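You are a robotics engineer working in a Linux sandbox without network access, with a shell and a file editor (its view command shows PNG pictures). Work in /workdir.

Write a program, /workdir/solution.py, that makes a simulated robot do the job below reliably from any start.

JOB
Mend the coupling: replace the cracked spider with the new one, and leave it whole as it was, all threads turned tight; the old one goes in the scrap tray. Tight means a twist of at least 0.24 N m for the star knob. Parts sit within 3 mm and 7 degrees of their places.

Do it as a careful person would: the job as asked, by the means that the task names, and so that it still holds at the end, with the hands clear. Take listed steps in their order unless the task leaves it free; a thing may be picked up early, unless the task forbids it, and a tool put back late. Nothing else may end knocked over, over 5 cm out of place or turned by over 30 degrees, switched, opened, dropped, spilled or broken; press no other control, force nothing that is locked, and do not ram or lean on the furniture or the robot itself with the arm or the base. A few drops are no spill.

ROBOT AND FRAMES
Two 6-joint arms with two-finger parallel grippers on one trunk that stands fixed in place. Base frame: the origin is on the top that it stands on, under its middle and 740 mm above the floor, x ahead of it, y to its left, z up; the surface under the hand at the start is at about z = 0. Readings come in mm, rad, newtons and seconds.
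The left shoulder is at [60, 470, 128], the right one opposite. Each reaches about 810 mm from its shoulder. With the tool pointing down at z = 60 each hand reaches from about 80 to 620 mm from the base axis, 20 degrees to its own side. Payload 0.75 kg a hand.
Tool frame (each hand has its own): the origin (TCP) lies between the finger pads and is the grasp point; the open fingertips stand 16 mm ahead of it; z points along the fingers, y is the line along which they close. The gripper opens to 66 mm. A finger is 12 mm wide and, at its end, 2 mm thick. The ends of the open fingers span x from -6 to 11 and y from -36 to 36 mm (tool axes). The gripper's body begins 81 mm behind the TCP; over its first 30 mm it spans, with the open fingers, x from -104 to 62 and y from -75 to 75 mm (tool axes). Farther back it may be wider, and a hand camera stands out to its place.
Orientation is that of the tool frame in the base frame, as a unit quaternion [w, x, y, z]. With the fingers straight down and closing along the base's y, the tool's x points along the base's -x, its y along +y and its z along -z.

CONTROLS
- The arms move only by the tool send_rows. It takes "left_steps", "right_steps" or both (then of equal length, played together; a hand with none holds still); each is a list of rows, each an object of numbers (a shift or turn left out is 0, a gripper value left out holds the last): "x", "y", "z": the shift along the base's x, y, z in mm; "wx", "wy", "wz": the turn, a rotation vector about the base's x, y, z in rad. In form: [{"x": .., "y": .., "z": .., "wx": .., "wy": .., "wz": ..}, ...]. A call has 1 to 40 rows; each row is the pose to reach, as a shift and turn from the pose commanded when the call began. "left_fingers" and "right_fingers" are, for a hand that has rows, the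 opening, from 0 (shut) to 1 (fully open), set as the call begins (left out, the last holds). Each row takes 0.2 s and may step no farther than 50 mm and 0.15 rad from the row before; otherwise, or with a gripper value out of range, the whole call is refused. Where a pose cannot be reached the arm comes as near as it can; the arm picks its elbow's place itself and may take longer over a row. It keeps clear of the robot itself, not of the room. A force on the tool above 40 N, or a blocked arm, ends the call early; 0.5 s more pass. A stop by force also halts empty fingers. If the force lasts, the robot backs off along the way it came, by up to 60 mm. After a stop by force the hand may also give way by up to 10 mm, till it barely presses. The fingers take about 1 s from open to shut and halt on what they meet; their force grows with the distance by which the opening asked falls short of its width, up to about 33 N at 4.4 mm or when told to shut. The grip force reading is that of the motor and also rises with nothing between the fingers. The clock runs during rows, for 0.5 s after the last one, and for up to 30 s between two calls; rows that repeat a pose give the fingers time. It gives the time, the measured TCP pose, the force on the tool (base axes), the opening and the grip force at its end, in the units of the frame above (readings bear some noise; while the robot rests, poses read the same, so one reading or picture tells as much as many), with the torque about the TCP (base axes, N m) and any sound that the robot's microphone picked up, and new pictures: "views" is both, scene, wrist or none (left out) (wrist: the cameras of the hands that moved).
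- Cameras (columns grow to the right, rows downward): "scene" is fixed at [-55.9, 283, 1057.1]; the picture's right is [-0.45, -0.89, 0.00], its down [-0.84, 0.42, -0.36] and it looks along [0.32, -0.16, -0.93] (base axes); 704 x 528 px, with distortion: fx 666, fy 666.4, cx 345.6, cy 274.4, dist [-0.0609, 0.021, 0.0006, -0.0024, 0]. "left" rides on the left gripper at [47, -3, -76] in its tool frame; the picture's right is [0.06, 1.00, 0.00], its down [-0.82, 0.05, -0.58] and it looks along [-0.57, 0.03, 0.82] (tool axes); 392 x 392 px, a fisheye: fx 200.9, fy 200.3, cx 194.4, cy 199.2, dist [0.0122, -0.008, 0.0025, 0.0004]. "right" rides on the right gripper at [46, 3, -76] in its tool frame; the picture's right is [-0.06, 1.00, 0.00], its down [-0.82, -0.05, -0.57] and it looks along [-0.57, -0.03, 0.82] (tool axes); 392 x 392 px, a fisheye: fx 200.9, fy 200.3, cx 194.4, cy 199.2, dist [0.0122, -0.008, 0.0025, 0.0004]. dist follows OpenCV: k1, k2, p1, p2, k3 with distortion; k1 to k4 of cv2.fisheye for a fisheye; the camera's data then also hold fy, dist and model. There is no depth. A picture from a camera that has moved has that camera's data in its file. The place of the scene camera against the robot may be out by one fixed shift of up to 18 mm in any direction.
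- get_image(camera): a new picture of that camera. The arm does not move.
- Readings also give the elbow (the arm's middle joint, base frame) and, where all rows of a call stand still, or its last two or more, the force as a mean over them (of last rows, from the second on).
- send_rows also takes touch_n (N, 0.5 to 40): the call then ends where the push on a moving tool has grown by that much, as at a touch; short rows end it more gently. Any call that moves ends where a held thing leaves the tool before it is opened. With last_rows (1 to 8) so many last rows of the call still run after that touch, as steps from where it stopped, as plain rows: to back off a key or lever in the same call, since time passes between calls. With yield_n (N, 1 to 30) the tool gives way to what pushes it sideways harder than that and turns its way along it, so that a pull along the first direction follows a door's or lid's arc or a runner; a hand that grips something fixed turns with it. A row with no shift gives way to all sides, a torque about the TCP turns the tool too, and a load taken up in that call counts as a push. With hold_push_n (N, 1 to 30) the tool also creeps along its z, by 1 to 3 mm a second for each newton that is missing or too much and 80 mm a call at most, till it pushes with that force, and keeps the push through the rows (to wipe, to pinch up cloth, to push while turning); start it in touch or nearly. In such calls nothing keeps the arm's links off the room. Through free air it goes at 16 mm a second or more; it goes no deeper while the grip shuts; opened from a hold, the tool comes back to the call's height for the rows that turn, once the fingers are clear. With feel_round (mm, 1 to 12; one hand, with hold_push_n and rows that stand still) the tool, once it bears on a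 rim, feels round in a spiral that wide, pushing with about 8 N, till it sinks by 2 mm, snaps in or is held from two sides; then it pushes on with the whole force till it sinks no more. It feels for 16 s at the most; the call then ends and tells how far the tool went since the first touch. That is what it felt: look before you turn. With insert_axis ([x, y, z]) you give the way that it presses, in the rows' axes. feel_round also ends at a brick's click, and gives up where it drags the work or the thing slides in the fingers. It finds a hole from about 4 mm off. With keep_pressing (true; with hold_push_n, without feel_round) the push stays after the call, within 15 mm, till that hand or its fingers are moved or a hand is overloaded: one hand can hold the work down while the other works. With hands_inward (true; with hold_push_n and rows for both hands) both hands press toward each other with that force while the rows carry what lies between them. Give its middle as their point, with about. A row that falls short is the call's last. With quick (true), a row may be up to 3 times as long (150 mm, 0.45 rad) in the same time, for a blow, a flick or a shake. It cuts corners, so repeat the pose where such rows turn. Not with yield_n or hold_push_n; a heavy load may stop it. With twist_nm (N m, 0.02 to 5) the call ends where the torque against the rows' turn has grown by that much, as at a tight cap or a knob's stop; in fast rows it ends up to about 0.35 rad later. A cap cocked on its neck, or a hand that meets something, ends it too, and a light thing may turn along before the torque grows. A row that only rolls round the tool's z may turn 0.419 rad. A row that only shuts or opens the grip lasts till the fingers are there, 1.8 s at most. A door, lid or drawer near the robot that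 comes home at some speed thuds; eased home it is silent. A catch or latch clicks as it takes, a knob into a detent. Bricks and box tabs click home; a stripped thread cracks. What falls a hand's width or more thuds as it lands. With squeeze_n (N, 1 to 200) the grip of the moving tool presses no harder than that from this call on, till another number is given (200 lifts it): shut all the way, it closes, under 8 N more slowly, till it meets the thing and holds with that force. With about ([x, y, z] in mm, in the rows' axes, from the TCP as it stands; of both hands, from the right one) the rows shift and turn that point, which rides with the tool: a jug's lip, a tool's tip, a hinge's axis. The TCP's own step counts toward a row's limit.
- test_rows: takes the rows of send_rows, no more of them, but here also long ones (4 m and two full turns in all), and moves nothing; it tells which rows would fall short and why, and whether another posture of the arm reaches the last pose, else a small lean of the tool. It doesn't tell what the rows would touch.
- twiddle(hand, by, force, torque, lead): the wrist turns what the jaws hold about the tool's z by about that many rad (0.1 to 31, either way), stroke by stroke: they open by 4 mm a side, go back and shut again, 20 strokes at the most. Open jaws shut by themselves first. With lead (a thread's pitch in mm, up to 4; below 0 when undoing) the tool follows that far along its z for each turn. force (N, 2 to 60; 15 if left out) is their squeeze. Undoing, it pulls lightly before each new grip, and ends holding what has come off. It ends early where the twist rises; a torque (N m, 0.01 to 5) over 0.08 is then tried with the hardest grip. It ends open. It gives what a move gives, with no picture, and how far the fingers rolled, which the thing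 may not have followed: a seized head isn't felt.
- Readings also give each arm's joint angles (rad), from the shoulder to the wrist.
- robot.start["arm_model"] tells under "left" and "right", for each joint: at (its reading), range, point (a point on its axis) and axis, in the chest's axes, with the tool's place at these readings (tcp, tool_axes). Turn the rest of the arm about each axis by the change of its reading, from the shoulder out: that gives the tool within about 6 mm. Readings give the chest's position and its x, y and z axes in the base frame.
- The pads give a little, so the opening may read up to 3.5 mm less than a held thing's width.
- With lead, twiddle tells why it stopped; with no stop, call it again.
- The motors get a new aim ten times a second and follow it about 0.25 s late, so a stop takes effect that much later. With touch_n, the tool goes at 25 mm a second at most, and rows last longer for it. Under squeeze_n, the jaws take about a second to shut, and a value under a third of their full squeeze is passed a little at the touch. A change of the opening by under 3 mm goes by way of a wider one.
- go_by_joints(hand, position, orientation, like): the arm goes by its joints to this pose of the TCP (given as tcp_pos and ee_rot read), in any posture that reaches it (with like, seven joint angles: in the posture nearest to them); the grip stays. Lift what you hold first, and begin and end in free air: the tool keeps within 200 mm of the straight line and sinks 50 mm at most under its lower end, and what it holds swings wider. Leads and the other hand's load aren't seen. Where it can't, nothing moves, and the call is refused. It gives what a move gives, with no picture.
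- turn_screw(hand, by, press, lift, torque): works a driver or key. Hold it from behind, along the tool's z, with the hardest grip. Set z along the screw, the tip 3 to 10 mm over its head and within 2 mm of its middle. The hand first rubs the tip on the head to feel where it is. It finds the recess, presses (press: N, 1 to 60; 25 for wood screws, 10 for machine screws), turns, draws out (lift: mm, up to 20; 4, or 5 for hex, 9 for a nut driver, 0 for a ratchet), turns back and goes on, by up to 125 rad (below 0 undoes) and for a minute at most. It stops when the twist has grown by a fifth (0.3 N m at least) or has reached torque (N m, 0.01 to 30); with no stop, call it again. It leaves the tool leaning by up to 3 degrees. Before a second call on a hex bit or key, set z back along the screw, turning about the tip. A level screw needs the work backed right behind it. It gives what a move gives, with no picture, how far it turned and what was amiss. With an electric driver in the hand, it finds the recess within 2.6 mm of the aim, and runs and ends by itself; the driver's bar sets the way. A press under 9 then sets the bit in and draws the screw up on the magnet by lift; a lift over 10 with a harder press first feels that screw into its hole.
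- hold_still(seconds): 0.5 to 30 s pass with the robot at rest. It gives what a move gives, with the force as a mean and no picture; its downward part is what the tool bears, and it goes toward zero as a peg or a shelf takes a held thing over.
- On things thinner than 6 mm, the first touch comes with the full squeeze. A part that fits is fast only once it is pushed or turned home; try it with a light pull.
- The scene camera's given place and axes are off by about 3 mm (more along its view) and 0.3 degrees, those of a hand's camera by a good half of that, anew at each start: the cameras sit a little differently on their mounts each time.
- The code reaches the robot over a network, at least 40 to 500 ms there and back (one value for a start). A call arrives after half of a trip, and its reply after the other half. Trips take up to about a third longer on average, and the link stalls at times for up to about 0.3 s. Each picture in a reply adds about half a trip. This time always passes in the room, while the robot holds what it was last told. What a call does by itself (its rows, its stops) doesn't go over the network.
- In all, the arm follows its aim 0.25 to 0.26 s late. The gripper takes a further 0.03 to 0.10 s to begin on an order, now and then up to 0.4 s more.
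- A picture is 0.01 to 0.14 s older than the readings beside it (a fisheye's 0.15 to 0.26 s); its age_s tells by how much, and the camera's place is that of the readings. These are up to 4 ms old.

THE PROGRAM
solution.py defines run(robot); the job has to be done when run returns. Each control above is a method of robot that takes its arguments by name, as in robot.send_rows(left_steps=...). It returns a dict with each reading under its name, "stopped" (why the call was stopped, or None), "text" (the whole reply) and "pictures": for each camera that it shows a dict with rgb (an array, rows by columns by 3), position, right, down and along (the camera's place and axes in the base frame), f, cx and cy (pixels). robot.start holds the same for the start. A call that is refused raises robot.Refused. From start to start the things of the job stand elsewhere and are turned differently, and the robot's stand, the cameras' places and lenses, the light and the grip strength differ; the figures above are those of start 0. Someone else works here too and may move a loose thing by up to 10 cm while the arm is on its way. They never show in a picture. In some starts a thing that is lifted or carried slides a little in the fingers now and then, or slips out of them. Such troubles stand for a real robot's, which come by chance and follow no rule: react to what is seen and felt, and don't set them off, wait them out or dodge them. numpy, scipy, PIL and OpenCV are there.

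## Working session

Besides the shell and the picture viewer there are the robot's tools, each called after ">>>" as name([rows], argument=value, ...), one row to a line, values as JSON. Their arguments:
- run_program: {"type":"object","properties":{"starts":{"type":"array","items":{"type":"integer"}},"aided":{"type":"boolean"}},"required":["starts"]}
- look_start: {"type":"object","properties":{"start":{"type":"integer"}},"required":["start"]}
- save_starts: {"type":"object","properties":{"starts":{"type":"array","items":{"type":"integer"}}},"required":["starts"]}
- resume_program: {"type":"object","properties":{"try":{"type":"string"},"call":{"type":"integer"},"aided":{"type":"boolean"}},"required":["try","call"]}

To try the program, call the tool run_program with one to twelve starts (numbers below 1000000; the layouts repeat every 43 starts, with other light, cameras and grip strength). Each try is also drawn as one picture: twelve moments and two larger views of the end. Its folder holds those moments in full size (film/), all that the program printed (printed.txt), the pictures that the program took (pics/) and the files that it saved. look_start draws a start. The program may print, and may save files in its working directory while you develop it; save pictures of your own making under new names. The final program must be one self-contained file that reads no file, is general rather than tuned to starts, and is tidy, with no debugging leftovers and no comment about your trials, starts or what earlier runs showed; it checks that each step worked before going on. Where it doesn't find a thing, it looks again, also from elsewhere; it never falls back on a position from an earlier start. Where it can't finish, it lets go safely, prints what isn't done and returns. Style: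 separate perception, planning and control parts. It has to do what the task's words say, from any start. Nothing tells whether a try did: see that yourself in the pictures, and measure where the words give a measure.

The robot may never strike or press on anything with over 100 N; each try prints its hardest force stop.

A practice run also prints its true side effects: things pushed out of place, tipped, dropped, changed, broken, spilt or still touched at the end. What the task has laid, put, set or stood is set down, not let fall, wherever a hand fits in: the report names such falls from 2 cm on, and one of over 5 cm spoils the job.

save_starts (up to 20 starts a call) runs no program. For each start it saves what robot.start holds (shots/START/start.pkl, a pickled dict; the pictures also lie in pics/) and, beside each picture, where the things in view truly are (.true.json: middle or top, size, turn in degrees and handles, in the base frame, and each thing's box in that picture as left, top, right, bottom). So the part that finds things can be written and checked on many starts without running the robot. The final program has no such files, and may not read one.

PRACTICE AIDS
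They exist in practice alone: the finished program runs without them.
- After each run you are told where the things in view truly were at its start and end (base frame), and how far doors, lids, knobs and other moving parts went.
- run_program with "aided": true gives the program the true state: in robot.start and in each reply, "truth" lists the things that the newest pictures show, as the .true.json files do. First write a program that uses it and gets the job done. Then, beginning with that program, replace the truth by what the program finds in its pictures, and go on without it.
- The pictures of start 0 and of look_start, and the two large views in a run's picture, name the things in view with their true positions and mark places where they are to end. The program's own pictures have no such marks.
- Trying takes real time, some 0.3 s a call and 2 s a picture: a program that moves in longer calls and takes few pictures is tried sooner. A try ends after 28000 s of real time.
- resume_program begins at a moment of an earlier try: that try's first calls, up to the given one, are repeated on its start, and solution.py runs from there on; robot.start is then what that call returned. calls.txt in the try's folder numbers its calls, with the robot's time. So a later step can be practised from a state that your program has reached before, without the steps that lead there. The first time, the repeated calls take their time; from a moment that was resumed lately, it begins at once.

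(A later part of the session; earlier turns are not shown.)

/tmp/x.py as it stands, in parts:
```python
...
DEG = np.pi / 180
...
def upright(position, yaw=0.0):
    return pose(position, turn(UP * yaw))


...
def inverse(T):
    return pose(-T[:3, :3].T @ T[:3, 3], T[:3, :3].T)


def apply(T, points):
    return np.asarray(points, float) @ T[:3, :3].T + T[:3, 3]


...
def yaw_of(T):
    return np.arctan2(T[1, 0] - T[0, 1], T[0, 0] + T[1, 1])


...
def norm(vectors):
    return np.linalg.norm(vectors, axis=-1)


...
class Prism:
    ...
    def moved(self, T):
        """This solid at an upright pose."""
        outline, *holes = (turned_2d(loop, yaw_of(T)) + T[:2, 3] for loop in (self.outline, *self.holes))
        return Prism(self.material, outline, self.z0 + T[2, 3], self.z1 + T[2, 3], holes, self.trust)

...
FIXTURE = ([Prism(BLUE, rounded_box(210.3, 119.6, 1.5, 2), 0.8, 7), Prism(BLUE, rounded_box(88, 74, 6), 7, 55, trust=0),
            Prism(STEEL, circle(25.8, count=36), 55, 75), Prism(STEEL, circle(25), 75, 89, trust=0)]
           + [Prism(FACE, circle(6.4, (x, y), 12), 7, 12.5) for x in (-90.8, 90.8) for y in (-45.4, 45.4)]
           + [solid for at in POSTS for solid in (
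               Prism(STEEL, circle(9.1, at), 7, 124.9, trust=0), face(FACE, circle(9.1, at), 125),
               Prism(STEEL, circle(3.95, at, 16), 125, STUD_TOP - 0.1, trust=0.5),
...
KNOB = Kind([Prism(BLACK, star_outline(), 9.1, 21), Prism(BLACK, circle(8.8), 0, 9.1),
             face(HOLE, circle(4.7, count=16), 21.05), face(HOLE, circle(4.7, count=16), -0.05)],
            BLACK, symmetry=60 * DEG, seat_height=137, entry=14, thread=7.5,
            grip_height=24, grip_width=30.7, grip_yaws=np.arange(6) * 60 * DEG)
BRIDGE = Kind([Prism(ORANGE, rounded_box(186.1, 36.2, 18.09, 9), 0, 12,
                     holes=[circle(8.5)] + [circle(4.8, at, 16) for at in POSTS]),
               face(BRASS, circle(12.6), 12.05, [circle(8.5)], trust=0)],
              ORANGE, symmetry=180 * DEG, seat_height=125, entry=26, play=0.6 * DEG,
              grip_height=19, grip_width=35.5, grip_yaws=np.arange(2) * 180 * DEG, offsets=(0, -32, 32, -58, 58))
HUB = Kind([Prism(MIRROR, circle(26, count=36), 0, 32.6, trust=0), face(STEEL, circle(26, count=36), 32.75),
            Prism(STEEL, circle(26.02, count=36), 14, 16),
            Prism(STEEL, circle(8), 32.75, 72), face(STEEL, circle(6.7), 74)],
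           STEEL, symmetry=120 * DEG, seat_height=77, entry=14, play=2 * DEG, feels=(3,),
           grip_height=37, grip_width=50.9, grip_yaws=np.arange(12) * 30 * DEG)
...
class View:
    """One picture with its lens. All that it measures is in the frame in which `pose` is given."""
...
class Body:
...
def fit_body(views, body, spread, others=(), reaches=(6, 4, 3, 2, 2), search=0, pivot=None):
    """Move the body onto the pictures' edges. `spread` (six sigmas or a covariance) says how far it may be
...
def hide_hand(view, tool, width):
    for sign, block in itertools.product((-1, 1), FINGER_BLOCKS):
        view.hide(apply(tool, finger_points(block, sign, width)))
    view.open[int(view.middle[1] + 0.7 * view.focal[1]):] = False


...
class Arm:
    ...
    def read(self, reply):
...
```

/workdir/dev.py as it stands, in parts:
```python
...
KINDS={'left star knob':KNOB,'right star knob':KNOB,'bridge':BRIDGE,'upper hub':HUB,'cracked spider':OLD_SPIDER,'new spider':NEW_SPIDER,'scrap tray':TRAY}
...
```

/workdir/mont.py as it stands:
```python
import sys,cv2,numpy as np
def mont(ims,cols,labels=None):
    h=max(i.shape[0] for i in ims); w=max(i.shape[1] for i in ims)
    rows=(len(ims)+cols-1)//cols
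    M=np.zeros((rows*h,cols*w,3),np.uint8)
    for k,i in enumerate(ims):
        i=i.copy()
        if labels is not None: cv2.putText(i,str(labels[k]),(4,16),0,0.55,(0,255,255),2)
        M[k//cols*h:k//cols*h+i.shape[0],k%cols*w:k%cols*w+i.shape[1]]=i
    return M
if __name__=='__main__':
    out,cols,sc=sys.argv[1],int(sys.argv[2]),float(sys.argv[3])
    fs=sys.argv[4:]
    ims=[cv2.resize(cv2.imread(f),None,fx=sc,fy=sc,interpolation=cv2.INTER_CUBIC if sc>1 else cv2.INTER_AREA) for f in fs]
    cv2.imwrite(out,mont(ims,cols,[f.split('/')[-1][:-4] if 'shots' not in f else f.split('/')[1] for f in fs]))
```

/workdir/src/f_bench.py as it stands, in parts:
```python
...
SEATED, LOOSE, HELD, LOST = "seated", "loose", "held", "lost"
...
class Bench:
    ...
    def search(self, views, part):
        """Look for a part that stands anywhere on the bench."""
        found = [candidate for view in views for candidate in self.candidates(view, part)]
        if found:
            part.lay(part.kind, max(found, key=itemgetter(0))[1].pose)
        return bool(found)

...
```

```bash
cd /workdir && grep -E "^\[(40[3-9]|41[0-7])\] register|\] F " runs/027_start36/trace.txt | cut -c1-200; grep -E "seated|STEP" runs/027_start36/trace.txt | cut -c1-160; ls runs/027_start36/pics | tail -150 | head -80 | tr '\n' ' '; cat sheet148.py; cat runs/027_start36/calls.txt | sed -n 403,422p | cut -c1-200
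```

```text
[22] F [299.93   1.74   0.  ] -89.2
[403] register 0 0.0 2.78 [-0.  0.  0.  0.  0.  0.]
[405] register 125 0.96 1.81 [0.2  0.   0.04 0.1  0.11 0.11]
[412] register 123 0.98 1.4 [ 0.14 -0.06  0.05  0.05  0.03  0.1 ]
[0] STEP find the parts 0.0 0.0
[23] STEP take off the left star knob 24.6 43.1
[93] STEP take off the right star knob 207.8 43.1
[158] STEP take off the bridge 212.7 357.5
[182] STEP take off the upper hub 406.1 362.4
[206] STEP put the cracked spider in the scrap tray 450.0 362.4
[275] STEP fit the new spider 510.8 592.5
[316] seated new spider [ 0.45 -0.08 -0.63]
[316] STEP fit the upper hub 669.1 598.0
[355] seated upper hub [ 0.51 -0.73  0.03]
[356] STEP fit the bridge 737.5 598.0
[391] seated bridge [-0.38  0.02  0.29]
[391] STEP screw the left star knob tight 794.5 598.0
[632] seated left star knob [-0.66  1.34 -0.39]
[632] STEP screw the right star knob tight 1315.7 598.0
[746] seated right star knob [ 0.06  0.05 -2.94]
[746] STEP move the hands clear 1322.4 1546.2
406_left.json 406_left.png 410_left.json 410_left.png 414_left.json 414_left.png 418_left.json 418_left.png 420_left.json 420_left.png 424_left.json 424_left.png 440_left.json 440_left.png 443_left.json 443_left.png 446_left.json 446_left.png 450_left.json 450_left.png 453_left.json 453_left.png 455_left.json 455_left.png 462_left.json 462_left.png 475_left.json 475_left.png 477_left.json 477_left.png 481_left.json 481_left.png 485_left.json 485_left.png 489_left.json 489_left.png 491_left.json 491_left.png 493_left.json 493_left.png 495_left.json 495_left.png 497_left.json 497_left.png 499_left.json 499_left.png 501_left.json 501_left.png 503_left.json 503_left.png 506_left.json 506_left.png 510_left.json 510_left.png 516_left.json 516_left.png 519_left.json 519_left.png 522_left.json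 522_left.png 524_left.json 524_left.png 537_left.json 537_left.png 539_left.json 539_left.png 541_left.json 541_left.png 543_left.json 543_left.png 545_left.json 545_left.png 547_left.json 547_left.png 550_left.json 550_left.png 556_left.json 556_left.png 559_left.json 559_left.png import sys,glob,os
from PIL import Image, ImageDraw
d,a,b,out=sys.argv[1],int(sys.argv[2]),int(sys.argv[3]),sys.argv[4]
fs=[f for f in sorted(glob.glob(d+'/pics/*.png')) if a<=int(os.path.basename(f)[:3])<=b]
W=5;S=320
im=Image.new('RGB',(W*S,((len(fs)+W-1)//W)*S))
for i,f in enumerate(fs):
    p=Image.open(f).convert('RGB').resize((S,S));ImageDraw.Draw(p).text((2,2),os.path.basename(f),fill='yellow')
    im.paste(p,((i%W)*S,(i//W)*S))
im.save(out)
403 816.4 s send_rows
404 823.1 s send_rows
405 824.0 s send_rows
406 826.3 s send_rows
407 828.8 s send_rows
408 831.1 s send_rows
409 833.4 s send_rows
410 835.7 s send_rows
411 838.0 s send_rows
412 838.9 s send_rows
413 840.4 s send_rows
414 841.7 s send_rows
415 843.0 s send_rows
416 844.3 s send_rows
417 853.2 s send_rows
418 854.1 s send_rows
419 856.1 s send_rows
420 857.6 s send_rows
421 860.1 s send_rows
422 863.2 s send_rows
```

```bash
cd /workdir && python3 - <<'E'
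from PIL import Image
d='runs/027_start36/pics/'
fs=['406_left.png','410_left.png','414_left.png','418_left.png']
import glob
print(sorted(glob.glob(d+'4[0-2]*png')))
im=Image.new('RGB',(4*392,392))
for i,f in enumerate(fs): im.paste(Image.open(d+f).convert('RGB'),(i*392,0))
im.save('v/k36.png')
E
python3 - <<'E'
import re,glob
for f in sorted(glob.glob('/workdir/runs/027_start*/trace.txt')):
    L=open(f).read().split('\n')
    F=[l for l in L if '] F ' in l][0]
    print(f[14:27],F)
E
```

```text
['runs/027_start36/pics/403_left.png', 'runs/027_start36/pics/404_left.png', 'runs/027_start36/pics/406_left.png', 'runs/027_start36/pics/410_left.png', 'runs/027_start36/pics/414_left.png', 'runs/027_start36/pics/418_left.png', 'runs/027_start36/pics/420_left.png', 'runs/027_start36/pics/424_left.png']
027_start148/ [22] F [298.74  -6.48   0.  ] -90.59
027_start34/t [22] F [298.49  99.03   0.  ] -89.97
027_start36/t [22] F [299.93   1.74   0.  ] -89.2
027_start37/t [22] F [301.17  -0.24   0.  ] -90.25
027_start38/t [22] F [246.28  51.99   0.  ] -90.02
027_start40/t [22] F [289.51  -1.43   0.  ] -90.24
027_start41/t [22] F [252.25  48.08   0.  ] -90.66
027_start42/t [22] F [243.59  50.87   0.  ] -90.73
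```

View /workdir/v/k36.png

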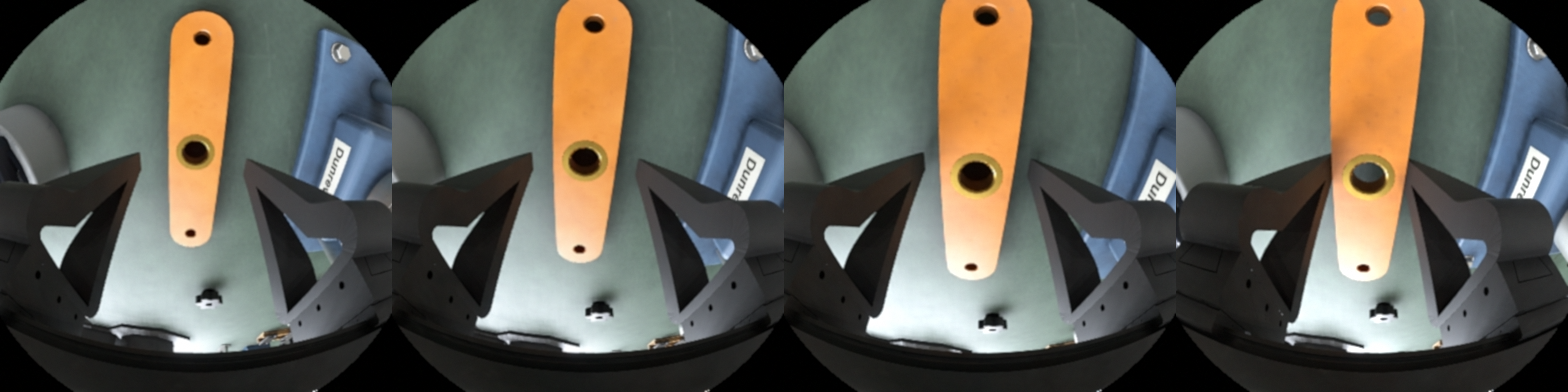

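```bash
cd /workdir && python3 sheet148.py runs/027_start36 440 491 v/k36.png
```

```text
(no output)
```

View /workdir/v/k36.png

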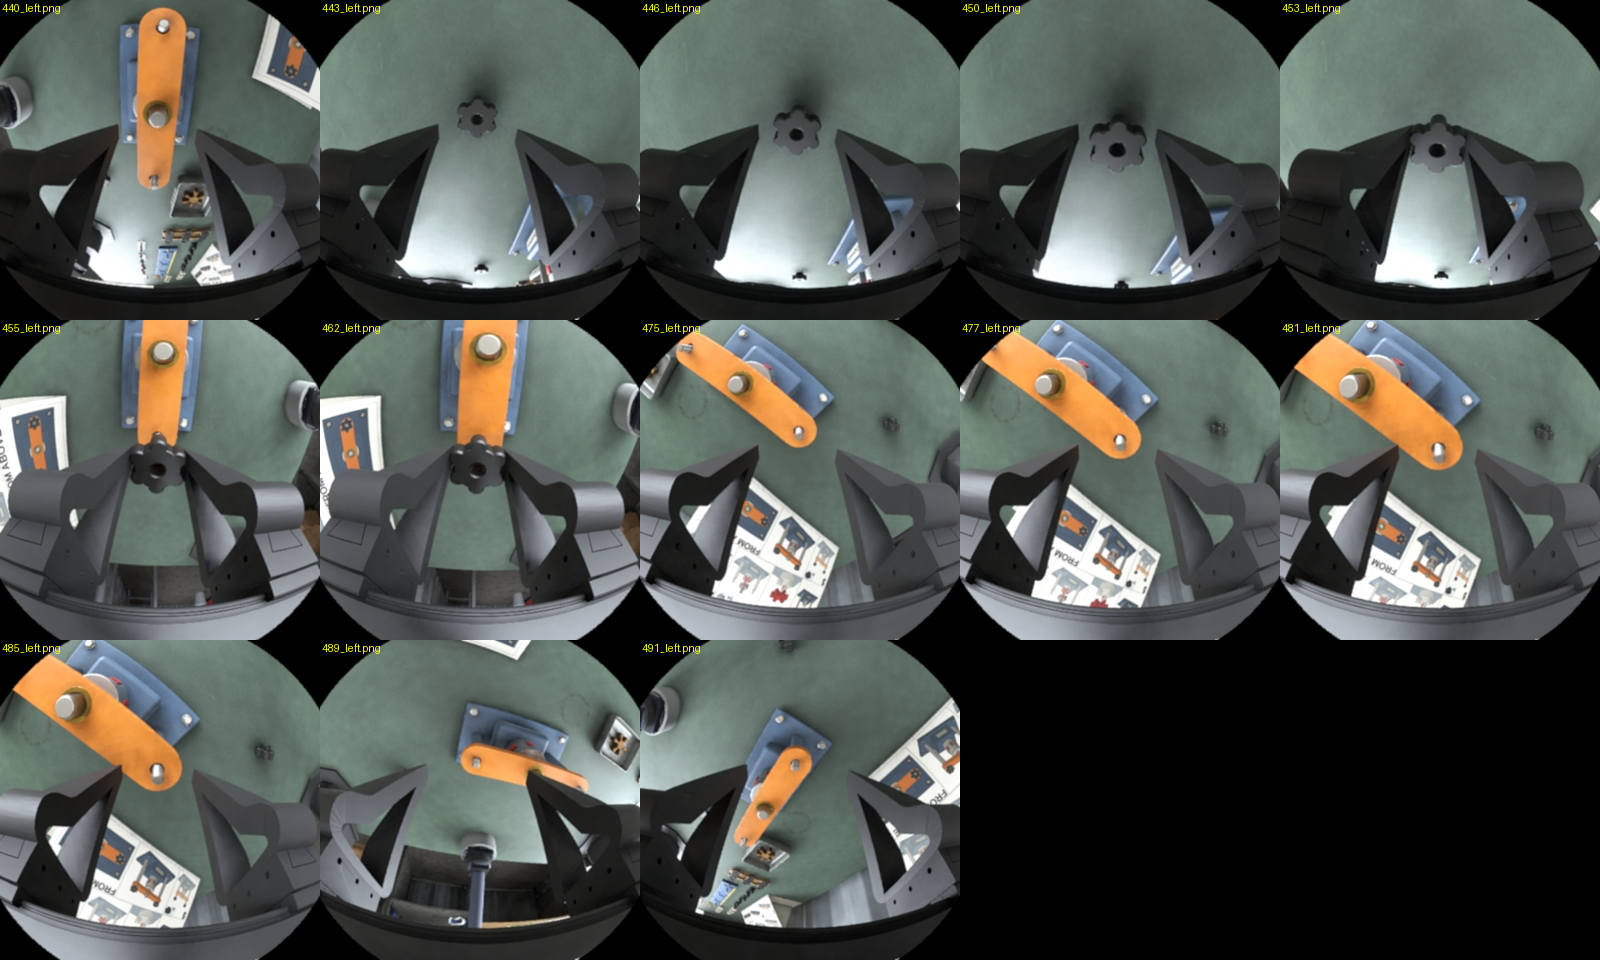

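```bash
cd /workdir && cat devhook.py; cat replay.py; cat t41.py; ls runs | sed 's/_start.*//' | uniq -c | tail -12; ls runs/027_start36; df -h . | tail -1
```

```text
import pickle,time,traceback
np.set_printoptions(precision=2,suppress=True,linewidth=200)
OUT=open('trace.txt','w',buffering=1)
def TRACE(*a): print(f'[{len(LOG)}]',*[round(float(x),2) if isinstance(x,(float,np.floating)) else x for x in a],file=OUT)
LOG=[]; SEEN=set()
def slim(r):
    r=dict(r); r['pictures']={c:dict(p,rgb=cv2.imencode('.png',p['rgb'])[1]) for c,p in (r.get('pictures') or {}).items()}; r['text']=r['text'][:900]; return r
class Spy:
    def __init__(s,robot): s.r=robot; s.start=robot.start; s.Refused=robot.Refused; s.f=open('log.pkl','wb'); pickle.dump(robot.start,s.f); s.truth(robot.start)
    def truth(s,r):
        for t in r.get('truth') or []:
            if 'centre' in t and any(w in t['name'] for w in('spider','hub','bridge','knob','tray','leaflet')):
                k=(t['name'],tuple(t['centre']),t['yaw'],t['tilt'])
                if k not in SEEN: SEEN.add(k); TRACE('   TRUTH',*k,t['foot_top_z'])
    def __getattr__(s,n):
        def call(**k):
            r=getattr(s.r,n)(**k); LOG.append(n); pickle.dump((n,k,slim(r)),s.f); s.f.flush()
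            extra=[l for l in r['text'].split('\n') if not l.startswith(('left_','right_','chest','left j','right j','clock','stops so far','truth'))]
            if r.get('stopped') or any(w in r['text'] for w in('sound','heard','thud','crack:','click')):
                TRACE('EVENT',n,r.get('clock'),r.get('left_tcp_pos'),r.get('right_tcp_pos'),' | '.join(extra)[:260])
            s.truth(r)
            return r
        return call
_look=Worker.look; LOOKS=open('looks.pkl','wb')
def look(self,arm,*a,**k):
    v=_look(self,arm,*a,**k); b=self.bench
    pickle.dump(dict(call=len(LOG),side=arm.side,view=v.pose,tool=arm.tool,width=arm.width,joints=arm.joints,reading=arm.reading,held=arm.part.name if arm.part else None,grip=arm.grip,fixture=b.fixture.pose,parts={p.name:(p.state,p.pose) for p in b.parts},ground=b.ground.height.astype(np.uint16) if len(LOG)%10==0 else None),LOOKS); LOOKS.flush()
    return v
Worker.look=look
_run=run
def run(robot):
    try: _run(Spy(robot))
    except Exception:
        TRACE('FAILED',traceback.format_exc()); print(traceback.format_exc()[-150:])
    TRACE('CPU',time.process_time())
import sys,os,pickle,runpy,shutil
run,sol=sys.argv[1],os.path.abspath(sys.argv[2]); d='/workdir/runs/'+run; f=open(d+'/log.pkl','rb'); L=[]
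try:
    while True: L.append(pickle.load(f))
except Exception: pass
tmp='/tmp/rp_'+run; os.makedirs(tmp,exist_ok=True); os.chdir(tmp)
import cv2
def fat(r):
    for p in r['pictures'].values():
        if p['rgb'].ndim<3: p['rgb']=cv2.imdecode(p['rgb'],1)
    return r
class R:
    start=L[0]; Refused=KeyError; i=0
    def __getattr__(s,n):
        def call(**k):
            R.i+=1; assert L[R.i][0]==n,(R.i,n); return fat(L[R.i][2])
        return call
runpy.run_path(sol)['run'](R()); os.remove('log.pkl')
import sys,re,glob,numpy as np
name=sys.argv[1]; tn={'upper hub':'upper hub','new spider':'new spider','bridge':'bearing bridge'}[name]
for d in sorted(sum([glob.glob(f'runs/{r}_*') for r in sys.argv[2:]],[])):
    try: L=open(d+'/trace.txt').read().split('\n')
    except: continue
    truth=None; sinks=[]; over=None; rows=[]; fx=None; n=0
    for l in L:
        m=re.search(r'TRUTH '+tn+r' \((.*?)\) (\S+) (\d+)',l)
        if m:
            truth=(np.array(list(map(float,m[1].split(',')))),float(m[2]),int(m[3]))
            if fx is None and name!='new spider': fx=truth[0][:2]
        m=re.search(r'TRUTH upper hub \((.*?)\)',l)
        if m and fx is None: fx=np.array(list(map(float,m[1].split(','))))[:2]
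        if 'over seat' in l: over=np.array(list(map(float,re.search(r'seat \[(.*?)\]',l)[1].split()))); sinks=[]; new=True
        m=re.search(r'sink \[.*?\] \[(.*?)\]',l)
        if m: sinks.append((np.array(list(map(float,m[1].split()))),truth))
        if 'offered '+name in l:
            g=float(l.split()[-3])
            if new:
                k=min(1,len(sinks)-1); s,t=sinks[k] if sinks else (np.zeros(3),truth)
                rows.append([f'over {np.round(-over[:2],1)} drift {np.round(s[:2],1)} true {t[0][:2]-fx} yaw {t[1]:.0f} tilt {t[2]}',[]]); new=False
            rows[-1][1].append(g)
    for a,b in rows: print(d[5:].ljust(13),a,'|',len(b),b[0],b[-1])
     12 016
     12 017
     12 018
     12 019
     12 020
     12 021
     12 022
     12 023
     12 024
     12 025
      1 026
      8 027
calls.txt
film
film.png
log.pkl
looks.pkl
pics
printed.txt
solution.py
trace.txt
/dev/vda        252G  9.9G   72G  13% /
```

```bash
cd /workdir && cat src/c_edges.py src/d_hand.py
```

```text
# ======================================================================================
# Perception, part 1: cameras, and fitting the outline of a model to a picture.
# ======================================================================================

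class View:
    """One picture with its lens. All that it measures is in the frame in which `pose` is given."""

    def __init__(self, picture):
        self.rgb = np.asarray(picture["rgb"], np.float32)
        axes = np.c_[picture["right"], picture["down"], picture["along"]]
        self.pose = pose(picture["position"], Rotation.from_matrix(axes).as_matrix())
        self.focal = np.array([picture["f"], picture.get("fy", picture["f"])])
        self.middle = np.array([picture["cx"], picture["cy"]])
        self.fisheye = picture.get("model") == "fisheye"
        self.dist = np.array(picture.get("dist", np.zeros(5)), float)
        self.open = np.ones(self.rgb.shape[:2], bool)
        self.open[:3] = self.open[-3:] = self.open[:, :3] = self.open[:, -3:] = False
        if self.fisheye:
            rows, columns = np.indices(self.open.shape)
            self.open &= np.hypot(columns - self.middle[0], rows - self.middle[1]) < 1.03 * self.focal[0]

    @property
    def eye(self):
        return self.pose[:3, 3]

    def project(self, points):
        p = apply(inverse(self.pose), np.atleast_2d(points))
        k = self.dist
        if self.fisheye:
            r = np.maximum(norm(p[:, :2]), 1e-9)
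            a = np.minimum(np.arctan2(r, p[:, 2]), 1.5)
            xy = p[:, :2] * (a * np.polyval([k[3], k[2], k[1], k[0], 1], a * a) / r)[:, None]
        else:
            xy = np.clip(p[:, :2] / np.maximum(p[:, 2:], 1e-3), -2, 2)
            r2, (x, y) = (xy ** 2).sum(1), xy.T
            xy = xy * np.polyval([k[4], k[1], k[0], 1], r2)[:, None] + np.c_[
                2 * k[2] * x * y + k[3] * (r2 + 2 * x * x), k[2] * (r2 + 2 * y * y) + 2 * k[3] * x * y]
        return xy * self.focal + self.middle

    def rays(self, pixels):
        flat = ((np.atleast_2d(pixels) - self.middle) / self.focal).astype(float)
        if self.fisheye:
            r = np.maximum(norm(flat), 1e-9)
            a = np.minimum(r, 1.5)
            for _ in range(3):
                a = np.minimum(r / np.polyval([*self.dist[3::-1], 1], a * a), 1.5)
            d = np.c_[flat * (np.sin(a) / r)[:, None], np.cos(a)]
        else:
            straight = cv2.undistortPoints(flat[:, None], np.eye(3), self.dist)[:, 0] if len(flat) else flat
            d = unit(np.c_[straight, np.ones(len(flat))])
        return d @ self.pose[:3, :3].T

    def picks(self, mask, pixels):
        column, row = np.clip(np.rint(pixels), 0, np.array(mask.shape[::-1]) - 1).astype(int).T
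        return mask[row, column]

    def sees(self, pixels):
        return self.picks(self.open, pixels)

    def colours(self, pixels):
        grid = np.asarray(pixels, np.float32)
        flat = grid.reshape(-1, 2)
        padded = np.resize(flat, (-(-max(len(flat), 1) // 256) * 256, 2)).reshape(-1, 256, 2)
        found = cv2.remap(self.rgb, padded, None, cv2.INTER_LINEAR, borderMode=cv2.BORDER_REPLICATE)
        return found.reshape(-1, 3)[:len(flat)].reshape(grid.shape[:-1] + (3,))

    def hide(self, points, margin=2):
        """Take the convex hull of these points out of what the picture is trusted to show."""
        hull = cv2.convexHull(np.rint(self.project(points)).astype(np.int32))
        covered = cv2.fillConvexPoly(np.zeros(self.open.shape, np.uint8), hull, 1)
        self.open &= cv2.dilate(covered, np.ones((2 * margin + 1,) * 2, np.uint8)) == 0


def tones(rgb):
    """Redness, blueness and lightness as logarithms: differences of these do not depend on the light."""
    r, g, b = np.moveaxis(np.log(np.asarray(rgb, np.float32) + 10), -1, 0)
    return np.stack([r - g, b - g, (r + g + b) / 3], -1)


@dataclass(eq=False)
class Body:
    solids: list
    pose: np.ndarray = field(default_factory=partial(np.eye, 4))

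    def corners(self):
        return apply(self.pose, np.vstack([solid.corners() for solid in self.solids]))


def cast(eye, rays, bodies):
    """Distance to, and material of, the first body on each ray. Behind them all lies the mat."""
    distance, material = np.full(len(rays), np.inf), np.full(len(rays), MAT)
    for body in bodies:
        local_eye, local_rays = apply(inverse(body.pose), eye), rays @ body.pose[:3, :3]
        for solid in body.solids:
            t = solid.hit(local_eye, local_rays)
            material[t < distance] = solid.material
            distance = np.minimum(distance, t)
    return distance, material


@dataclass
class Outline:
    """The visible edges of a body: points and tangents in its frame, and the colour step across each."""
    points: np.ndarray
    tangents: np.ndarray
    steps: np.ndarray
    trust: np.ndarray

    def in_picture(self, view, body_pose):
        pixels = view.project(apply(body_pose, self.points))
        along = unit(view.project(apply(body_pose, self.points + 0.1 * self.tangents)) - pixels)
        return pixels, along[:, ::-1] * [1, -1]


def outline_of(view, body, others=(), spacing=3.0):
    """Edges of the body that the view shows against another material, `spacing` pixels apart."""
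    eye = apply(inverse(body.pose), view.eye)
    pieces = [solid.contour(eye, max(0.8, spacing * norm(solid.centre - eye) / view.focal[0])) for solid in body.solids]
    points, tangents = (np.vstack(column) for column in zip(*pieces))
    trust = np.concatenate([np.full(len(p), solid.trust) for solid, (p, _) in zip(body.solids, pieces)])
    pixels, across = Outline(points, tangents, None, None).in_picture(view, body.pose)
    keep = np.flatnonzero(view.sees(pixels + 2 * across) & view.sees(pixels - 2 * across) & (trust > 0))
    reach = apply(body.pose, points[keep]) - view.eye
    rays = np.vstack([unit(reach)] + [view.rays(pixels[keep] + k * across[keep]) for k in (-1.2, 1.2)])
    distance, material = (a.reshape(3, -1) for a in cast(view.eye, rays, [body, *others]))
    good = (distance[0] > norm(reach) - 1.0) & (material[1] != material[2])
    steps = TONES[material[2]] - TONES[material[1]]
    steps[:, 2] *= np.select([(material[1:] == m).any(0) for m in (BLACK, MIRROR, STEEL)], [0.9, 0.6, 0.08], 0.3)
    keep = keep[good]
    return Outline(points[keep], tangents[keep], unit(steps[good]), trust[keep])


def find_edges(view, pixels, across, steps, reach):
    """Search across each model edge for its colour step. Returns the offsets in pixels and their weights."""
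    offsets = np.arange(-reach - 2.5, reach + 2.6, 0.5)
    spots = pixels[:, None] + across[:, None] * offsets[:, None]
    beside = across[:, None, ::-1] * [0.8, -0.8]
    rgb = (view.colours(spots) + view.colours(spots + beside) + view.colours(spots - beside)) / 3
    level = (tones(rgb) * steps[:, None]).sum(-1)
    score = (level[:, 8:] + level[:, 6:-2] - level[:, 2:-6] - level[:, :-8]) / 2
    peak = (score[:, 1:-1] >= score[:, :-2]) & (score[:, 1:-1] > score[:, 2:])
    liking = np.where(peak, score[:, 1:-1], 0) * np.exp(-0.5 * (offsets[5:-5] / reach) ** 2)
    rows, best = np.arange(len(pixels)), liking.argmax(1)
    strength = np.where(liking[rows, best] > 0, score[rows, best + 1], 0)
    window = rgb[rows[:, None], best[:, None] + np.arange(11)]
    jump = window[:, 9] - window[:, 1]
    slope = np.maximum((np.diff(window, axis=1) * jump[:, None]).sum(-1), 0) ** 2 + 1e-9
    offset = offsets[5:-5][best] + slope @ (np.arange(10) - 4.5) / slope.sum(1) / 2
    weight = np.clip((strength - 0.03) / 0.12, 0, 1) * view.sees(pixels + across * offset[:, None])
    return offset, weight


def best_shift(view, outline, body_pose, reach):
    """The shift of the whole outline in the picture, up to `reach` pixels, that meets most of its edges."""
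    pixels, across = outline.in_picture(view, body_pose)
    grid = np.arange(-reach, reach + 0.1, 1.5)
    shifts = np.stack(np.meshgrid(grid, grid), -1).reshape(-1, 2)
    pick = slice(None, None, 1 + len(pixels) // 250)
    spots, step = pixels[pick, None] + shifts, 2.5 * across[pick, None]
    change = tones(view.colours(spots + step)) - tones(view.colours(spots - step))
    return shifts[np.clip((change * outline.steps[pick, None]).sum(-1), -0.05, 0.3).sum(0).argmax()]


@dataclass
class Fit:
    pose: np.ndarray
    count: int = 0
    support: float = 0.0
    information: np.ndarray = field(default_factory=lambda: np.zeros((6, 6)))

    @property
    def merit(self):
        """The edge points that were met, less a share of those that were missed."""
        return self.count * (1.7 - 0.7 / self.support) if self.count else -14.0


def pixel_jacobian(view, points, pivot):
    """How the points' pixels move with a shift, and a turn about the pivot, of their body: n x 2 x 6."""
    base = view.project(points)
    by_shift = np.stack([(view.project(points + 0.01 * axis) - base) / 0.01 for axis in np.eye(3)], -1)
    return np.concatenate([by_shift, np.cross((points - pivot)[:, None], by_shift)], -1)


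def edge_misses(view, outline, body_pose, pivot, reach, search):
    """How far the picture's edges lie from the outline's, the weight and trust of each,
    and how they change with a nudge of the body."""
    pixels, across = outline.in_picture(view, body_pose)
    if reach == 0:
        offset, weight = across @ best_shift(view, outline, body_pose, search), np.ones(len(pixels))
    else:
        offset, weight = find_edges(view, pixels, across, outline.steps, reach)
    J = pixel_jacobian(view, apply(body_pose, outline.points), pivot)
    return offset, weight, outline.trust, np.einsum("ni,nij->nj", across, J)


def fit_body(views, body, spread, others=(), reaches=(6, 4, 3, 2, 2), search=0, pivot=None):
    """Move the body onto the pictures' edges. `spread` (six sigmas or a covariance) says how far it may be
    nudged about the pivot, which is its own origin unless given."""
    prior = np.linalg.inv(np.diag(np.square(spread)) if np.ndim(spread) == 1 else spread)
    start = anchor = pose(body.pose[:3, 3] if pivot is None else pivot)
    T, result = body.pose, Fit(body.pose)
    for stage, reach in enumerate(((0,) if search else ()) + tuple(reaches)):
        if stage < 2 or stage % 2 == 1:
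            outlines = [(view, outline_of(view, Body(body.solids, T), others)) for view in views]
        misses = [edge_misses(view, outline, T, anchor[:3, 3], reach, search)
                  for view, outline in outlines if len(outline.points) >= 8]
        if not misses:
            return Fit(T)
        offset, weight, trust, J = (np.concatenate(column) for column in zip(*misses))
        step, pull = np.zeros(6), prior @ difference(anchor, start)
        for scale in np.geomspace(max(reach, 2) * 0.7, max(reach * 0.2, 0.5), 5) if reach else (50,):
            w = weight * trust / (1 + ((offset - J @ step) / scale) ** 2) ** 2
            w = w / max(0.8, scale) ** 2 if reach else w / len(w)
            information = (J.T * w) @ J
            step = np.linalg.solve(information + prior, (J.T * w) @ offset - pull)
        anchor = nudged(anchor, step)
        T = anchor @ inverse(start) @ body.pose
        met = (weight > 0.3) & (np.abs(offset - J @ step) < 1.0)
        result = Fit(T, int(met.sum()), float(met.mean()), information)
    return result


TONES = tones(COLOURS)


# ======================================================================================
# Perception, part 2: the hand in its own camera's picture.
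# ======================================================================================

# One finger in the tool frame, y counted from half the opening: two silhouette lines and two blocks that hold it.
FINGER_LINES = [np.array([(5.5, -0.1, 16.4), (-1.8, 0.05, 15.6)]),
                np.array([(-2.5, 0.2, 13.3), (-7.6, 1.7, -0.7), (-13.0, 3.1, -15.8), (-18.5, 4.7, -30.4)]),
                np.array([(8.9, 3.7, 12.7), (10.7, 6.9, 4.4), (12.8, 12.2, -6.9), (14.4, 16.2, -15.3)])]
FINGER_BLOCKS = [np.array([(7.3, 0, 16.3), (-2.4, 0, 16.3), (7.5, 2, 16), (18, 23, -31), (20, 4.5, -31),
                           (-18.5, 4.6, -30), (-28, 7, -52), (-28, 30, -52), (23, 29, -50)]),
                 np.array(list(itertools.product((-30, 0, 16, 30.5), (5, 15, 26), (-50, -60, -72))))]


def finger_points(points, sign, width):
    return (points + [0, width / 2, 0]) * [1, sign, 1]


def hide_hand(view, tool, width):
    for sign, block in itertools.product((-1, 1), FINGER_BLOCKS):
        view.hide(apply(tool, finger_points(block, sign, width)))
    view.open[int(view.middle[1] + 0.7 * view.focal[1]):] = False


def finger_edges(view, sign, width):
    """Points along one finger's silhouette, their pixels, and the direction into the finger at each."""
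    points, tangents, inward = [], [], []
    for corners, side in zip(FINGER_LINES, (1, 1, -1)):
        corners = finger_points(corners, sign, width)
        runs = np.diff(corners, axis=0)
        points.append((corners[:-1, None] + runs[:, None] * np.linspace(0.06, 0.94, 8)[:, None]).reshape(-1, 3))
        tangents.append(np.repeat(unit(runs), 8, 0))
        inward += [side * sign] * 8 * len(runs)
    pixels, across = Outline(np.vstack(points), np.vstack(tangents), None, None).in_picture(view, np.eye(4))
    return np.vstack(points), pixels, across * np.array(inward)[:, None]


def true_mount(shots, mount):
    """The camera's pose in the tool frame, corrected by pictures (view, opening) of the fingers against the mat."""
    into_finger = unit(np.array([0.6, 0.8, -0.3]))

    def measure(shift):
        for (view, width), sign in itertools.product(shots, (-1, 1)):
            view.pose = shifted(mount, shift)
            points, pixels, across = finger_edges(view, sign, width)
            by_shift = pixel_jacobian(view, points, np.zeros(3))[..., :3]
            yield view, pixels, across, -np.einsum("ni,nij->nj", across, by_shift)

    shifts = np.array(list(itertools.product(*(np.arange(-5, 5.1, step) for step in (0.5, 0.5, 2.5)))))
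    score, offsets = -0.01 * norm(shifts) ** 2, np.arange(-25, 25.1, 0.5)
    for view, pixels, across, J in measure(np.zeros(3)):
        level = tones(view.colours(pixels[:, None] + across[:, None] * offsets[:, None])) @ into_finger
        change = np.clip(np.roll(level, -3, 1) - np.roll(level, 3, 1), -0.1, 0.25)
        score += np.take_along_axis(change, np.clip(np.rint(2 * J @ shifts.T).astype(int) + 50, 4, 96), 1).sum(0)
    shift = shifts[score.argmax()]
    for _ in range(3):
        found = [(J, *find_edges(view, pixels, across, np.tile(into_finger, (len(J), 1)), 2))
                 for view, pixels, across, J in measure(shift)]
        J, offset, weight = (np.concatenate(column) for column in zip(*found))
        weight = weight / (1 + offset ** 2) ** 2
        shift = shift + np.linalg.solve((J.T * weight) @ J + 0.3 * np.eye(3), (J.T * weight) @ offset - 0.3 * shift)
    return shifted(mount, shift)
```

```bash
cd /workdir && cat dev.py | head -30; cat > u5.py <<'E'
# collect looks with a held part over its seat, with truth
import pickle,glob,sys,numpy as np,os
def load(p):
    L=[];f=open(p,'rb')
    try:
        while True: L.append(pickle.load(f))
    except Exception: pass
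    return L
out=[]
for d in sorted(glob.glob('runs/0[12]*_start*')):
    if not os.path.exists(d+'/looks.pkl') or not os.path.exists(d+'/log.pkl'): continue
    if int(d[5:8])<14: continue
    st=pickle.load(open(d+'/log.pkl','rb'))
    if not st.get('truth'): continue
    L=load(d+'/log.pkl'); K=load(d+'/looks.pkl')
    hub=[t for t in st['truth'] if 'hub' in t['name'] and 'centre' in t]
    if not hub: continue
    fx=np.array(hub[0]['centre'][:2]); n=0
    for k in K:
        if not k['held']: continue
        P=k['tool']@k['grip']; loc=np.linalg.inv(k['fixture'])@P
        at={'left star knob':-75,'right star knob':75}.get(k['held'],0)
        if np.hypot(loc[0,3]-at,loc[1,3])>6: continue
        r=L[k['call']][2]
        tn={'bridge':'bearing bridge'}.get(k['held'],'star knob' if 'knob' in k['held'] else k['held'])
        T=[t for t in r.get('truth') or [] if t['name']==tn and 'centre' in t]
        if not T: continue
        t=min(T,key=lambda t:np.linalg.norm(np.array(t['centre'])[:2]-P[:2,3]))
        out.append(dict(run=d[5:],look=k,pic=r['pictures'][k['side']],truth=t,fx=fx,all=[t for t in r['truth'] if 'centre' in t and any(w in t['name'] for w in('bridge','hub'))],fyaw=hub[0]['yaw'])); n+=1
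    print(d,n,end='; ')
pickle.dump(out,open('/tmp/offers.pkl','wb')); print(len(out))
E
python3 u5.py
```

```text
import pickle,sys,glob,json,time,os
for _f in sorted(glob.glob('/workdir/src/*.py')): exec(compile(open(_f).read(),_f,'exec'))
np.set_printoptions(precision=2,suppress=True,linewidth=200)
from mont import mont
def draw(view,bodies,sc=3,others=(),edges=True):
    im=cv2.resize(view.rgb[...,::-1].astype(np.uint8),None,fx=sc,fy=sc,interpolation=cv2.INTER_CUBIC)
    m=cv2.resize(view.open.astype(np.uint8),None,fx=sc,fy=sc,interpolation=cv2.INTER_NEAREST)
    cs,_=cv2.findContours(m,cv2.RETR_LIST,cv2.CHAIN_APPROX_NONE); cv2.drawContours(im,cs,-1,(255,0,255),1)
    for b in bodies:
        o=outline_of(view,b,[x for x in list(bodies)+list(others) if x is not b])
        if len(o.points)==0: continue
        px,ac=o.in_picture(view,b.pose); off,w=find_edges(view,px,ac,o.steps,2)
        for p,f,ww in zip(px,off,w):
            c=(0,255,0) if ww>0.3 and abs(f)<1 else (0,0,255)
            q=np.rint((p+0.5)*sc-0.5).astype(int); im[max(q[1],0):q[1]+2,max(q[0],0):q[0]+2]=c
    return im
def loadpic(path):
    p=json.load(open(path[:-4]+'.json')); p['rgb']=cv2.imread(path)[...,::-1]; return p
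def loadlog(d):
    f=open(glob.glob(f'/workdir/runs/{d}*')[0]+'/log.pkl','rb'); out=[]
    try:
        while True: out.append(pickle.load(f))
    except (EOFError,pickle.UnpicklingError): pass
    return out
def TRACE(*a): print(*[round(x,2) if isinstance(x,float) else x for x in a])
KINDS={'left star knob':KNOB,'right star knob':KNOB,'bridge':BRIDGE,'upper hub':HUB,'cracked spider':OLD_SPIDER,'new spider':NEW_SPIDER,'scrap tray':TRAY}
def fat(r):
    for p in r['pictures'].values():
        if p['rgb'].ndim<3: p['rgb']=cv2.imdecode(p['rgb'],1)
    return r
runs/014_start15 5; runs/014_start19 16; runs/016_start15 16; runs/016_start21 17; runs/016_start22 16; runs/016_start23 19; runs/016_start24 36; runs/016_start25 5; runs/016_start26 18; runs/016_start27 16; runs/016_start28 19; runs/016_start29 17; runs/016_start30 15; runs/016_start31 16; runs/017_start24 19; runs/017_start25 15; runs/017_start31 17; runs/017_start32 15; runs/017_start33 17; runs/017_start34 16; runs/017_start35 8; runs/017_start36 18; runs/017_start37 16; runs/017_start38 16; runs/017_start39 17; runs/017_start40 18; runs/018_start0 5; runs/018_start10 5; runs/018_start2 5; runs/018_start3 5; runs/018_start4 5; runs/018_start41 5; runs/018_start42 5; runs/018_start5 5; runs/018_start6 5; runs/018_start7 5; runs/018_start8 5; runs/018_start9 5; runs/019_start0 18; runs/019_start10 16; runs/019_start2 10; runs/019_start39 16; runs/019_start4 15; runs/019_start41 17; runs/019_start42 16; runs/019_start5 18; runs/019_start6 15; runs/019_start7 67; runs/019_start8 15; runs/019_start9 15; runs/020_start0 16; runs/020_start10 4; runs/020_start12 18; runs/020_start14 14; runs/020_start17 17; runs/020_start19 15; runs/020_start2 4; runs/020_start22 12; runs/020_start4 13; runs/020_start5 20; runs/020_start7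 9; runs/020_start8 11; runs/021_start1 17; runs/021_start10 7; runs/021_start11 17; runs/021_start13 28; runs/021_start15 7; runs/021_start16 20; runs/021_start18 16; runs/021_start20 16; runs/021_start23 17; runs/021_start3 7; runs/021_start6 17; runs/021_start9 16; runs/022_start10 18; runs/022_start15 16; runs/022_start16 18; runs/022_start21 20; runs/022_start24 4; runs/022_start25 17; runs/022_start26 20; runs/022_start27 16; runs/022_start28 18; runs/022_start29 7; runs/022_start3 8; runs/022_start30 18; runs/023_start46 15; runs/023_start53 20; runs/023_start58 15; runs/023_start64 15; runs/023_start67 17; runs/023_start68 16; runs/023_start72 15; runs/023_start73 16; runs/023_start74 19; runs/023_start78 19; runs/023_start82 16; runs/023_start88 17; runs/024_start100 24; runs/024_start86 18; runs/024_start87 16; runs/024_start90 15; runs/024_start91 16; runs/024_start92 18; runs/024_start93 16; runs/024_start94 18; runs/024_start95 16; runs/024_start97 15; runs/024_start98 17; runs/024_start99 17; runs/026_start148 24; runs/027_start148 16; runs/027_start34 17; runs/027_start36 19; runs/027_start37 16; runs/027_start38 15; runs/027_start40 15; runs/027_start41 16; runs/027_start42 15; 1798
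```

```bash
cd /workdir && cat > u6.py <<'E'
exec(open('dev.py').read())
O=pickle.load(open('/tmp/offers.pkl','rb'))
import collections
E=collections.defaultdict(list)
for o in O:
    k=o['look']; P=k['tool']@k['grip']; kind=KINDS[k['held']]
    h={'left star knob':10.5,'right star knob':10.5,'bridge':6,'upper hub':37,'new spider':8,'cracked spider':8}[k['held']]
    est=apply(inverse(k['fixture']),apply(P,[0,0,h]))
    tr=apply(inverse(upright([*o['fx'],0],o['fyaw']*DEG)),np.array(o['truth']['centre'],float))
    if P[2,3]>kind.seat_height+kind.entry+12 or P[2,3]<kind.seat_height+kind.entry: continue
    o['err']=est-tr
    if int(o['run'][:3])>=19: E[k['held']].append((o['run'],k['call'],est-tr))
for n,v in E.items():
    e=np.array([x[2] for x in v]); r=norm(e[:,:2])
    print(n,len(e),'mean',e.mean(0),'std',e.std(0),'>1.5',(r>1.5).mean().round(2),'>2',(r>2).mean().round(2),'>2.5',(r>2.5).sum())
    if 'knob' in n: print([(a,b,np.round(c,1).tolist()) for a,b,c in v if norm(c[:2])>2])
E
python3 u6.py
```

```text
bridge 187 mean [-0.14 -0.08  0.35] std [0.57 0.39 0.52] >1.5 0.03 >2 0.0 >2.5 0
upper hub 237 mean [0.32 0.1  0.46] std [1.02 0.39 0.83] >1.5 0.07 >2 0.03 >2.5 7
cracked spider 74 mean [ 0.08  0.1  -0.18] std [0.35 0.32 0.42] >1.5 0.0 >2 0.0 >2.5 0
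new spider 97 mean [ 0.18  0.08 -0.04] std [0.4  0.29 0.43] >1.5 0.0 >2 0.0 >2.5 0
left star knob 85 mean [-0.37 -0.65 -0.65] std [0.84 0.65 0.98] >1.5 0.33 >2 0.05 >2.5 1
[('019_start9', 393, [-0.8, -2.0, -2.8]), ('021_start20', 411, [-2.0, -0.7, -2.1]), ('021_start9', 477, [-0.8, -2.2, -2.8]), ('027_start36', 412, [-1.9, -1.6, -2.0])]
right star knob 94 mean [ 0.35  0.13 -1.19] std [0.75 1.05 0.62] >1.5 0.21 >2 0.1 >2.5 8
[('021_start13', 514, [1.1, 2.7, 0.2]), ('021_start13', 529, [0.8, 2.6, -1.1]), ('021_start13', 582, [1.3, 2.9, -0.9]), ('021_start13', 589, [1.6, 2.7, -0.8]), ('021_start13', 596, [1.0, 2.5, -0.6]), ('021_start13', 608, [1.2, 2.9, -0.4]), ('021_start13', 661, [1.3, 2.5, -1.2]), ('021_start13', 666, [1.2, 2.7, -1.3]), ('022_start21', 501, [2.0, 0.8, -0.9])]
```

```bash
cd /workdir && cat > u7.py <<'E'
exec(open('dev.py').read())
def TRACE(*a): pass
O=pickle.load(open('/tmp/offers.pkl','rb'))
import collections
E=collections.defaultdict(list)
cov=np.diag(np.square([0.8,0.8,1.0,0.15*DEG,0.15*DEG,0.15*DEG]))
for o in O:
    k=o['look']
    if 'knob' not in k['held'] or int(o['run'][:3])<19: continue
    P=k['tool']@k['grip']
    if P[2,3]>KNOB.seat_height+KNOB.entry+12 or P[2,3]<KNOB.seat_height+KNOB.entry: continue
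    if k['parts']['bridge'][0]!=SEATED: continue
    pic=dict(o['pic']); pic['rgb']=cv2.imdecode(pic['rgb'],1)
    v=View(pic); v.pose=k['view']; hide_hand(v,k['tool'],k['width'])
    tr=apply(inverse(upright([*o['fx'],0],o['fyaw']*DEG)),np.array(o['truth']['centre'],float))
    F=k['fixture']; knob=Body(KNOB.solids,P)
    hub=Body(HUB.solids,k['parts']['upper hub'][1]); br=Body(BRIDGE.solids,k['parts']['bridge'][1])
    nominal=[s.moved(upright([0,0,BRIDGE.seat_height])) for s in BRIDGE.solids]
    measured=[s.moved(upright((inverse(F)@br.pose)[:3,3]*[1,1,0]+[0,0,125],yaw_of(inverse(F)@br.pose))) for s in BRIDGE.solids]
    hubn=[s.moved(upright([0,0,HUB.seat_height])) for s in HUB.solids]
    res={'base':P}
    for name,solids,others in (('again',FIXTURE,[knob,hub,br]),('nominal',FIXTURE+nominal,[knob,hub]),('measured',FIXTURE+measured,[knob,hub]),('nom+hub',FIXTURE+nominal+hubn,[knob])):
        fit=fit_body([v],Body(solids,F),4*cov,others,(4,3,2,2),0,k['tool'][:3,3])
        res[name]=F@inverse(fit.pose)@P
    for n,T in res.items():
        E[n].append((k['held'][0],o['run'],apply(inverse(F),apply(T,[0,0,10.5]))-tr))
for n,v in E.items():
  for s in 'lr':
    e=np.array([x[2] for x in v if x[0]==s]); r=norm(e[:,:2])
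    print(n.ljust(9),s,len(e),'mean',e.mean(0),'std',e.std(0),'rms',np.sqrt((r**2).mean()).round(2),'>1.5',(r>1.5).mean().round(2),'>2',(r>2).sum())
pickle.dump(dict(E),open('/tmp/u7.pkl','wb'))
E
time python3 u7.py
```

```text
base      l 85 mean [-0.37 -0.65 -0.65] std [0.84 0.65 0.98] rms 1.29 >1.5 0.33 >2 4
base      r 94 mean [ 0.35  0.13 -1.19] std [0.75 1.05 0.62] rms 1.35 >1.5 0.21 >2 9
again     l 85 mean [-0.31 -0.59 -0.56] std [0.89 0.64 1.07] rms 1.28 >1.5 0.28 >2 4
again     r 94 mean [ 0.32  0.07 -1.39] std [0.77 1.07 0.69] rms 1.35 >1.5 0.23 >2 9
nominal   l 85 mean [-0.55  0.22 -0.72] std [0.91 0.5  0.83] rms 1.19 >1.5 0.22 >2 6
nominal   r 94 mean [-0.04  0.34 -0.57] std [0.71 0.64 0.8 ] rms 1.01 >1.5 0.14 >2 0
measured  l 85 mean [-0.62 -0.15 -0.73] std [0.86 0.35 0.83] rms 1.12 >1.5 0.16 >2 4
measured  r 94 mean [-0.17 -0.01 -0.45] std [0.67 0.53 0.71] rms 0.88 >1.5 0.05 >2 0
nom+hub   l 85 mean [-0.53  0.22 -0.75] std [0.64 0.5  0.75] rms 0.99 >1.5 0.11 >2 0
nom+hub   r 94 mean [ 0.09  0.24 -0.75] std [0.66 0.66 0.74] rms 0.97 >1.5 0.12 >2 0
real	0m26.960s
user	0m25.502s
sys	0m1.399s
```

```bash
cd /workdir && cat > u8.py <<'E'
import re,glob,os
for d in sorted(glob.glob('runs/02[0-7]_start*')+glob.glob('runs/019_start*')):
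    if not os.path.exists(d+'/trace.txt'): continue
    L=open(d+'/trace.txt').read().split('\n')
    for i,l in enumerate(L):
        m=re.search(r'since the first touch: \[(.*?)\]',l)
        if not m: continue
        after=L[i+1:i+8]
        off=[a for a in after if 'offered' in a]
        if not off: continue
        name=re.search(r'offered (.*?) -?\d',off[0])[1]; gap=off[0].split()[-3]
        tn='knob' if 'knob' in name else 'bridge' if 'bridge' in name else name
        tr=[a for a in after[:after.index(off[0])] if 'TRUTH' in a and tn in a]
        before=[a for a in L[:i] if 'offered' in a][-1].split()[-3]
        why=re.search(r'hand\): (.{0,40})',l)
        print(d[5:].ljust(13),l.split()[0],name.ljust(16),'gap',before,'->',gap,'went',m[1],'|',tr[-1].split('(')[1][:34] if tr else '','|',why[1] if why else '')
E
python3 u8.py | sort -k3,4 | cut -c1-190
```

```text
021_start18   [413] left star knob   gap 6.98 -> -0.38 went -0.5, 0.7, -7.2 | 245.0, 25.0, 155.0) 143.0 0 [145.0 | it sank and bears again, or is held from
027_start36   [417] left star knob   gap 4.38 -> -4.4 went -1.7, -5.3, -8.6 | 295.0, 66.0, 158.0) 26.0 40 [135.0 | it sank and bears again, or is held from
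027_start36   [554] left star knob   gap 5.98 -> -3.61 went -1.9, -2.0, -9.4 | 295.0, 71.0, 157.0) 92.0 27 [139.0 | it sank and bears again, or is held from
020_start17   [533] right star knob  gap 7.58 -> -1.14 went 1.0, -2.4, -8.5 | 295.0, -25.0, 155.0) 154.0 0 [144. | it sank and bears again, or is held from
020_start5    [602] right star knob  gap 5.57 -> -1.52 went -0.1, 1.1, -7.0 | 295.0, 25.0, 155.0) 27.0 0 [144.0, | it sank and bears again, or is held from
021_start13   [669] right star knob  gap 7.19 -> -1.06 went 2.4, -1.2, -8.3 | 245.0, -25.0, 155.0) 158.0 0 [144. | it sank and bears again, or is held from
027_start34   [491] right star knob  gap 6.78 -> -1.68 went -2.6, -1.5, -8.4 | 295.0, 24.0, 157.0) 89.0 9 [144.0, | it sank and bears again, or is held from
019_start7    [386] upper hub        gap 13.62 -> 10.47 went 1.6, -0.4, -3.2 | 295.0, -49.0, 125.0) 27.0 1 [87.0, | it sank and bears again, or is held from
019_start7    [847] upper hub        gap 14.08 -> 0.47 went 0.1, -0.3, -13.8 | 296.0, -49.0, 114.0) -91.0 1 [77.0 | it sank and bears again, or is held from
024_start95   [321] upper hub        gap 15.26 -> 3.12 went 0.4, 0.7, -12.2 | 294.0, -2.0, 116.0) -92.0 4 [76.0, | it sank and bears again, or is held from
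026_start148  [440] upper hub        gap 14.16 -> 2.36 went 0.7, -1.3, -12.2 | 294.0, 2.0, 116.0) 149.0 5 [76.0,  | it sank and bears again, or is held from
```

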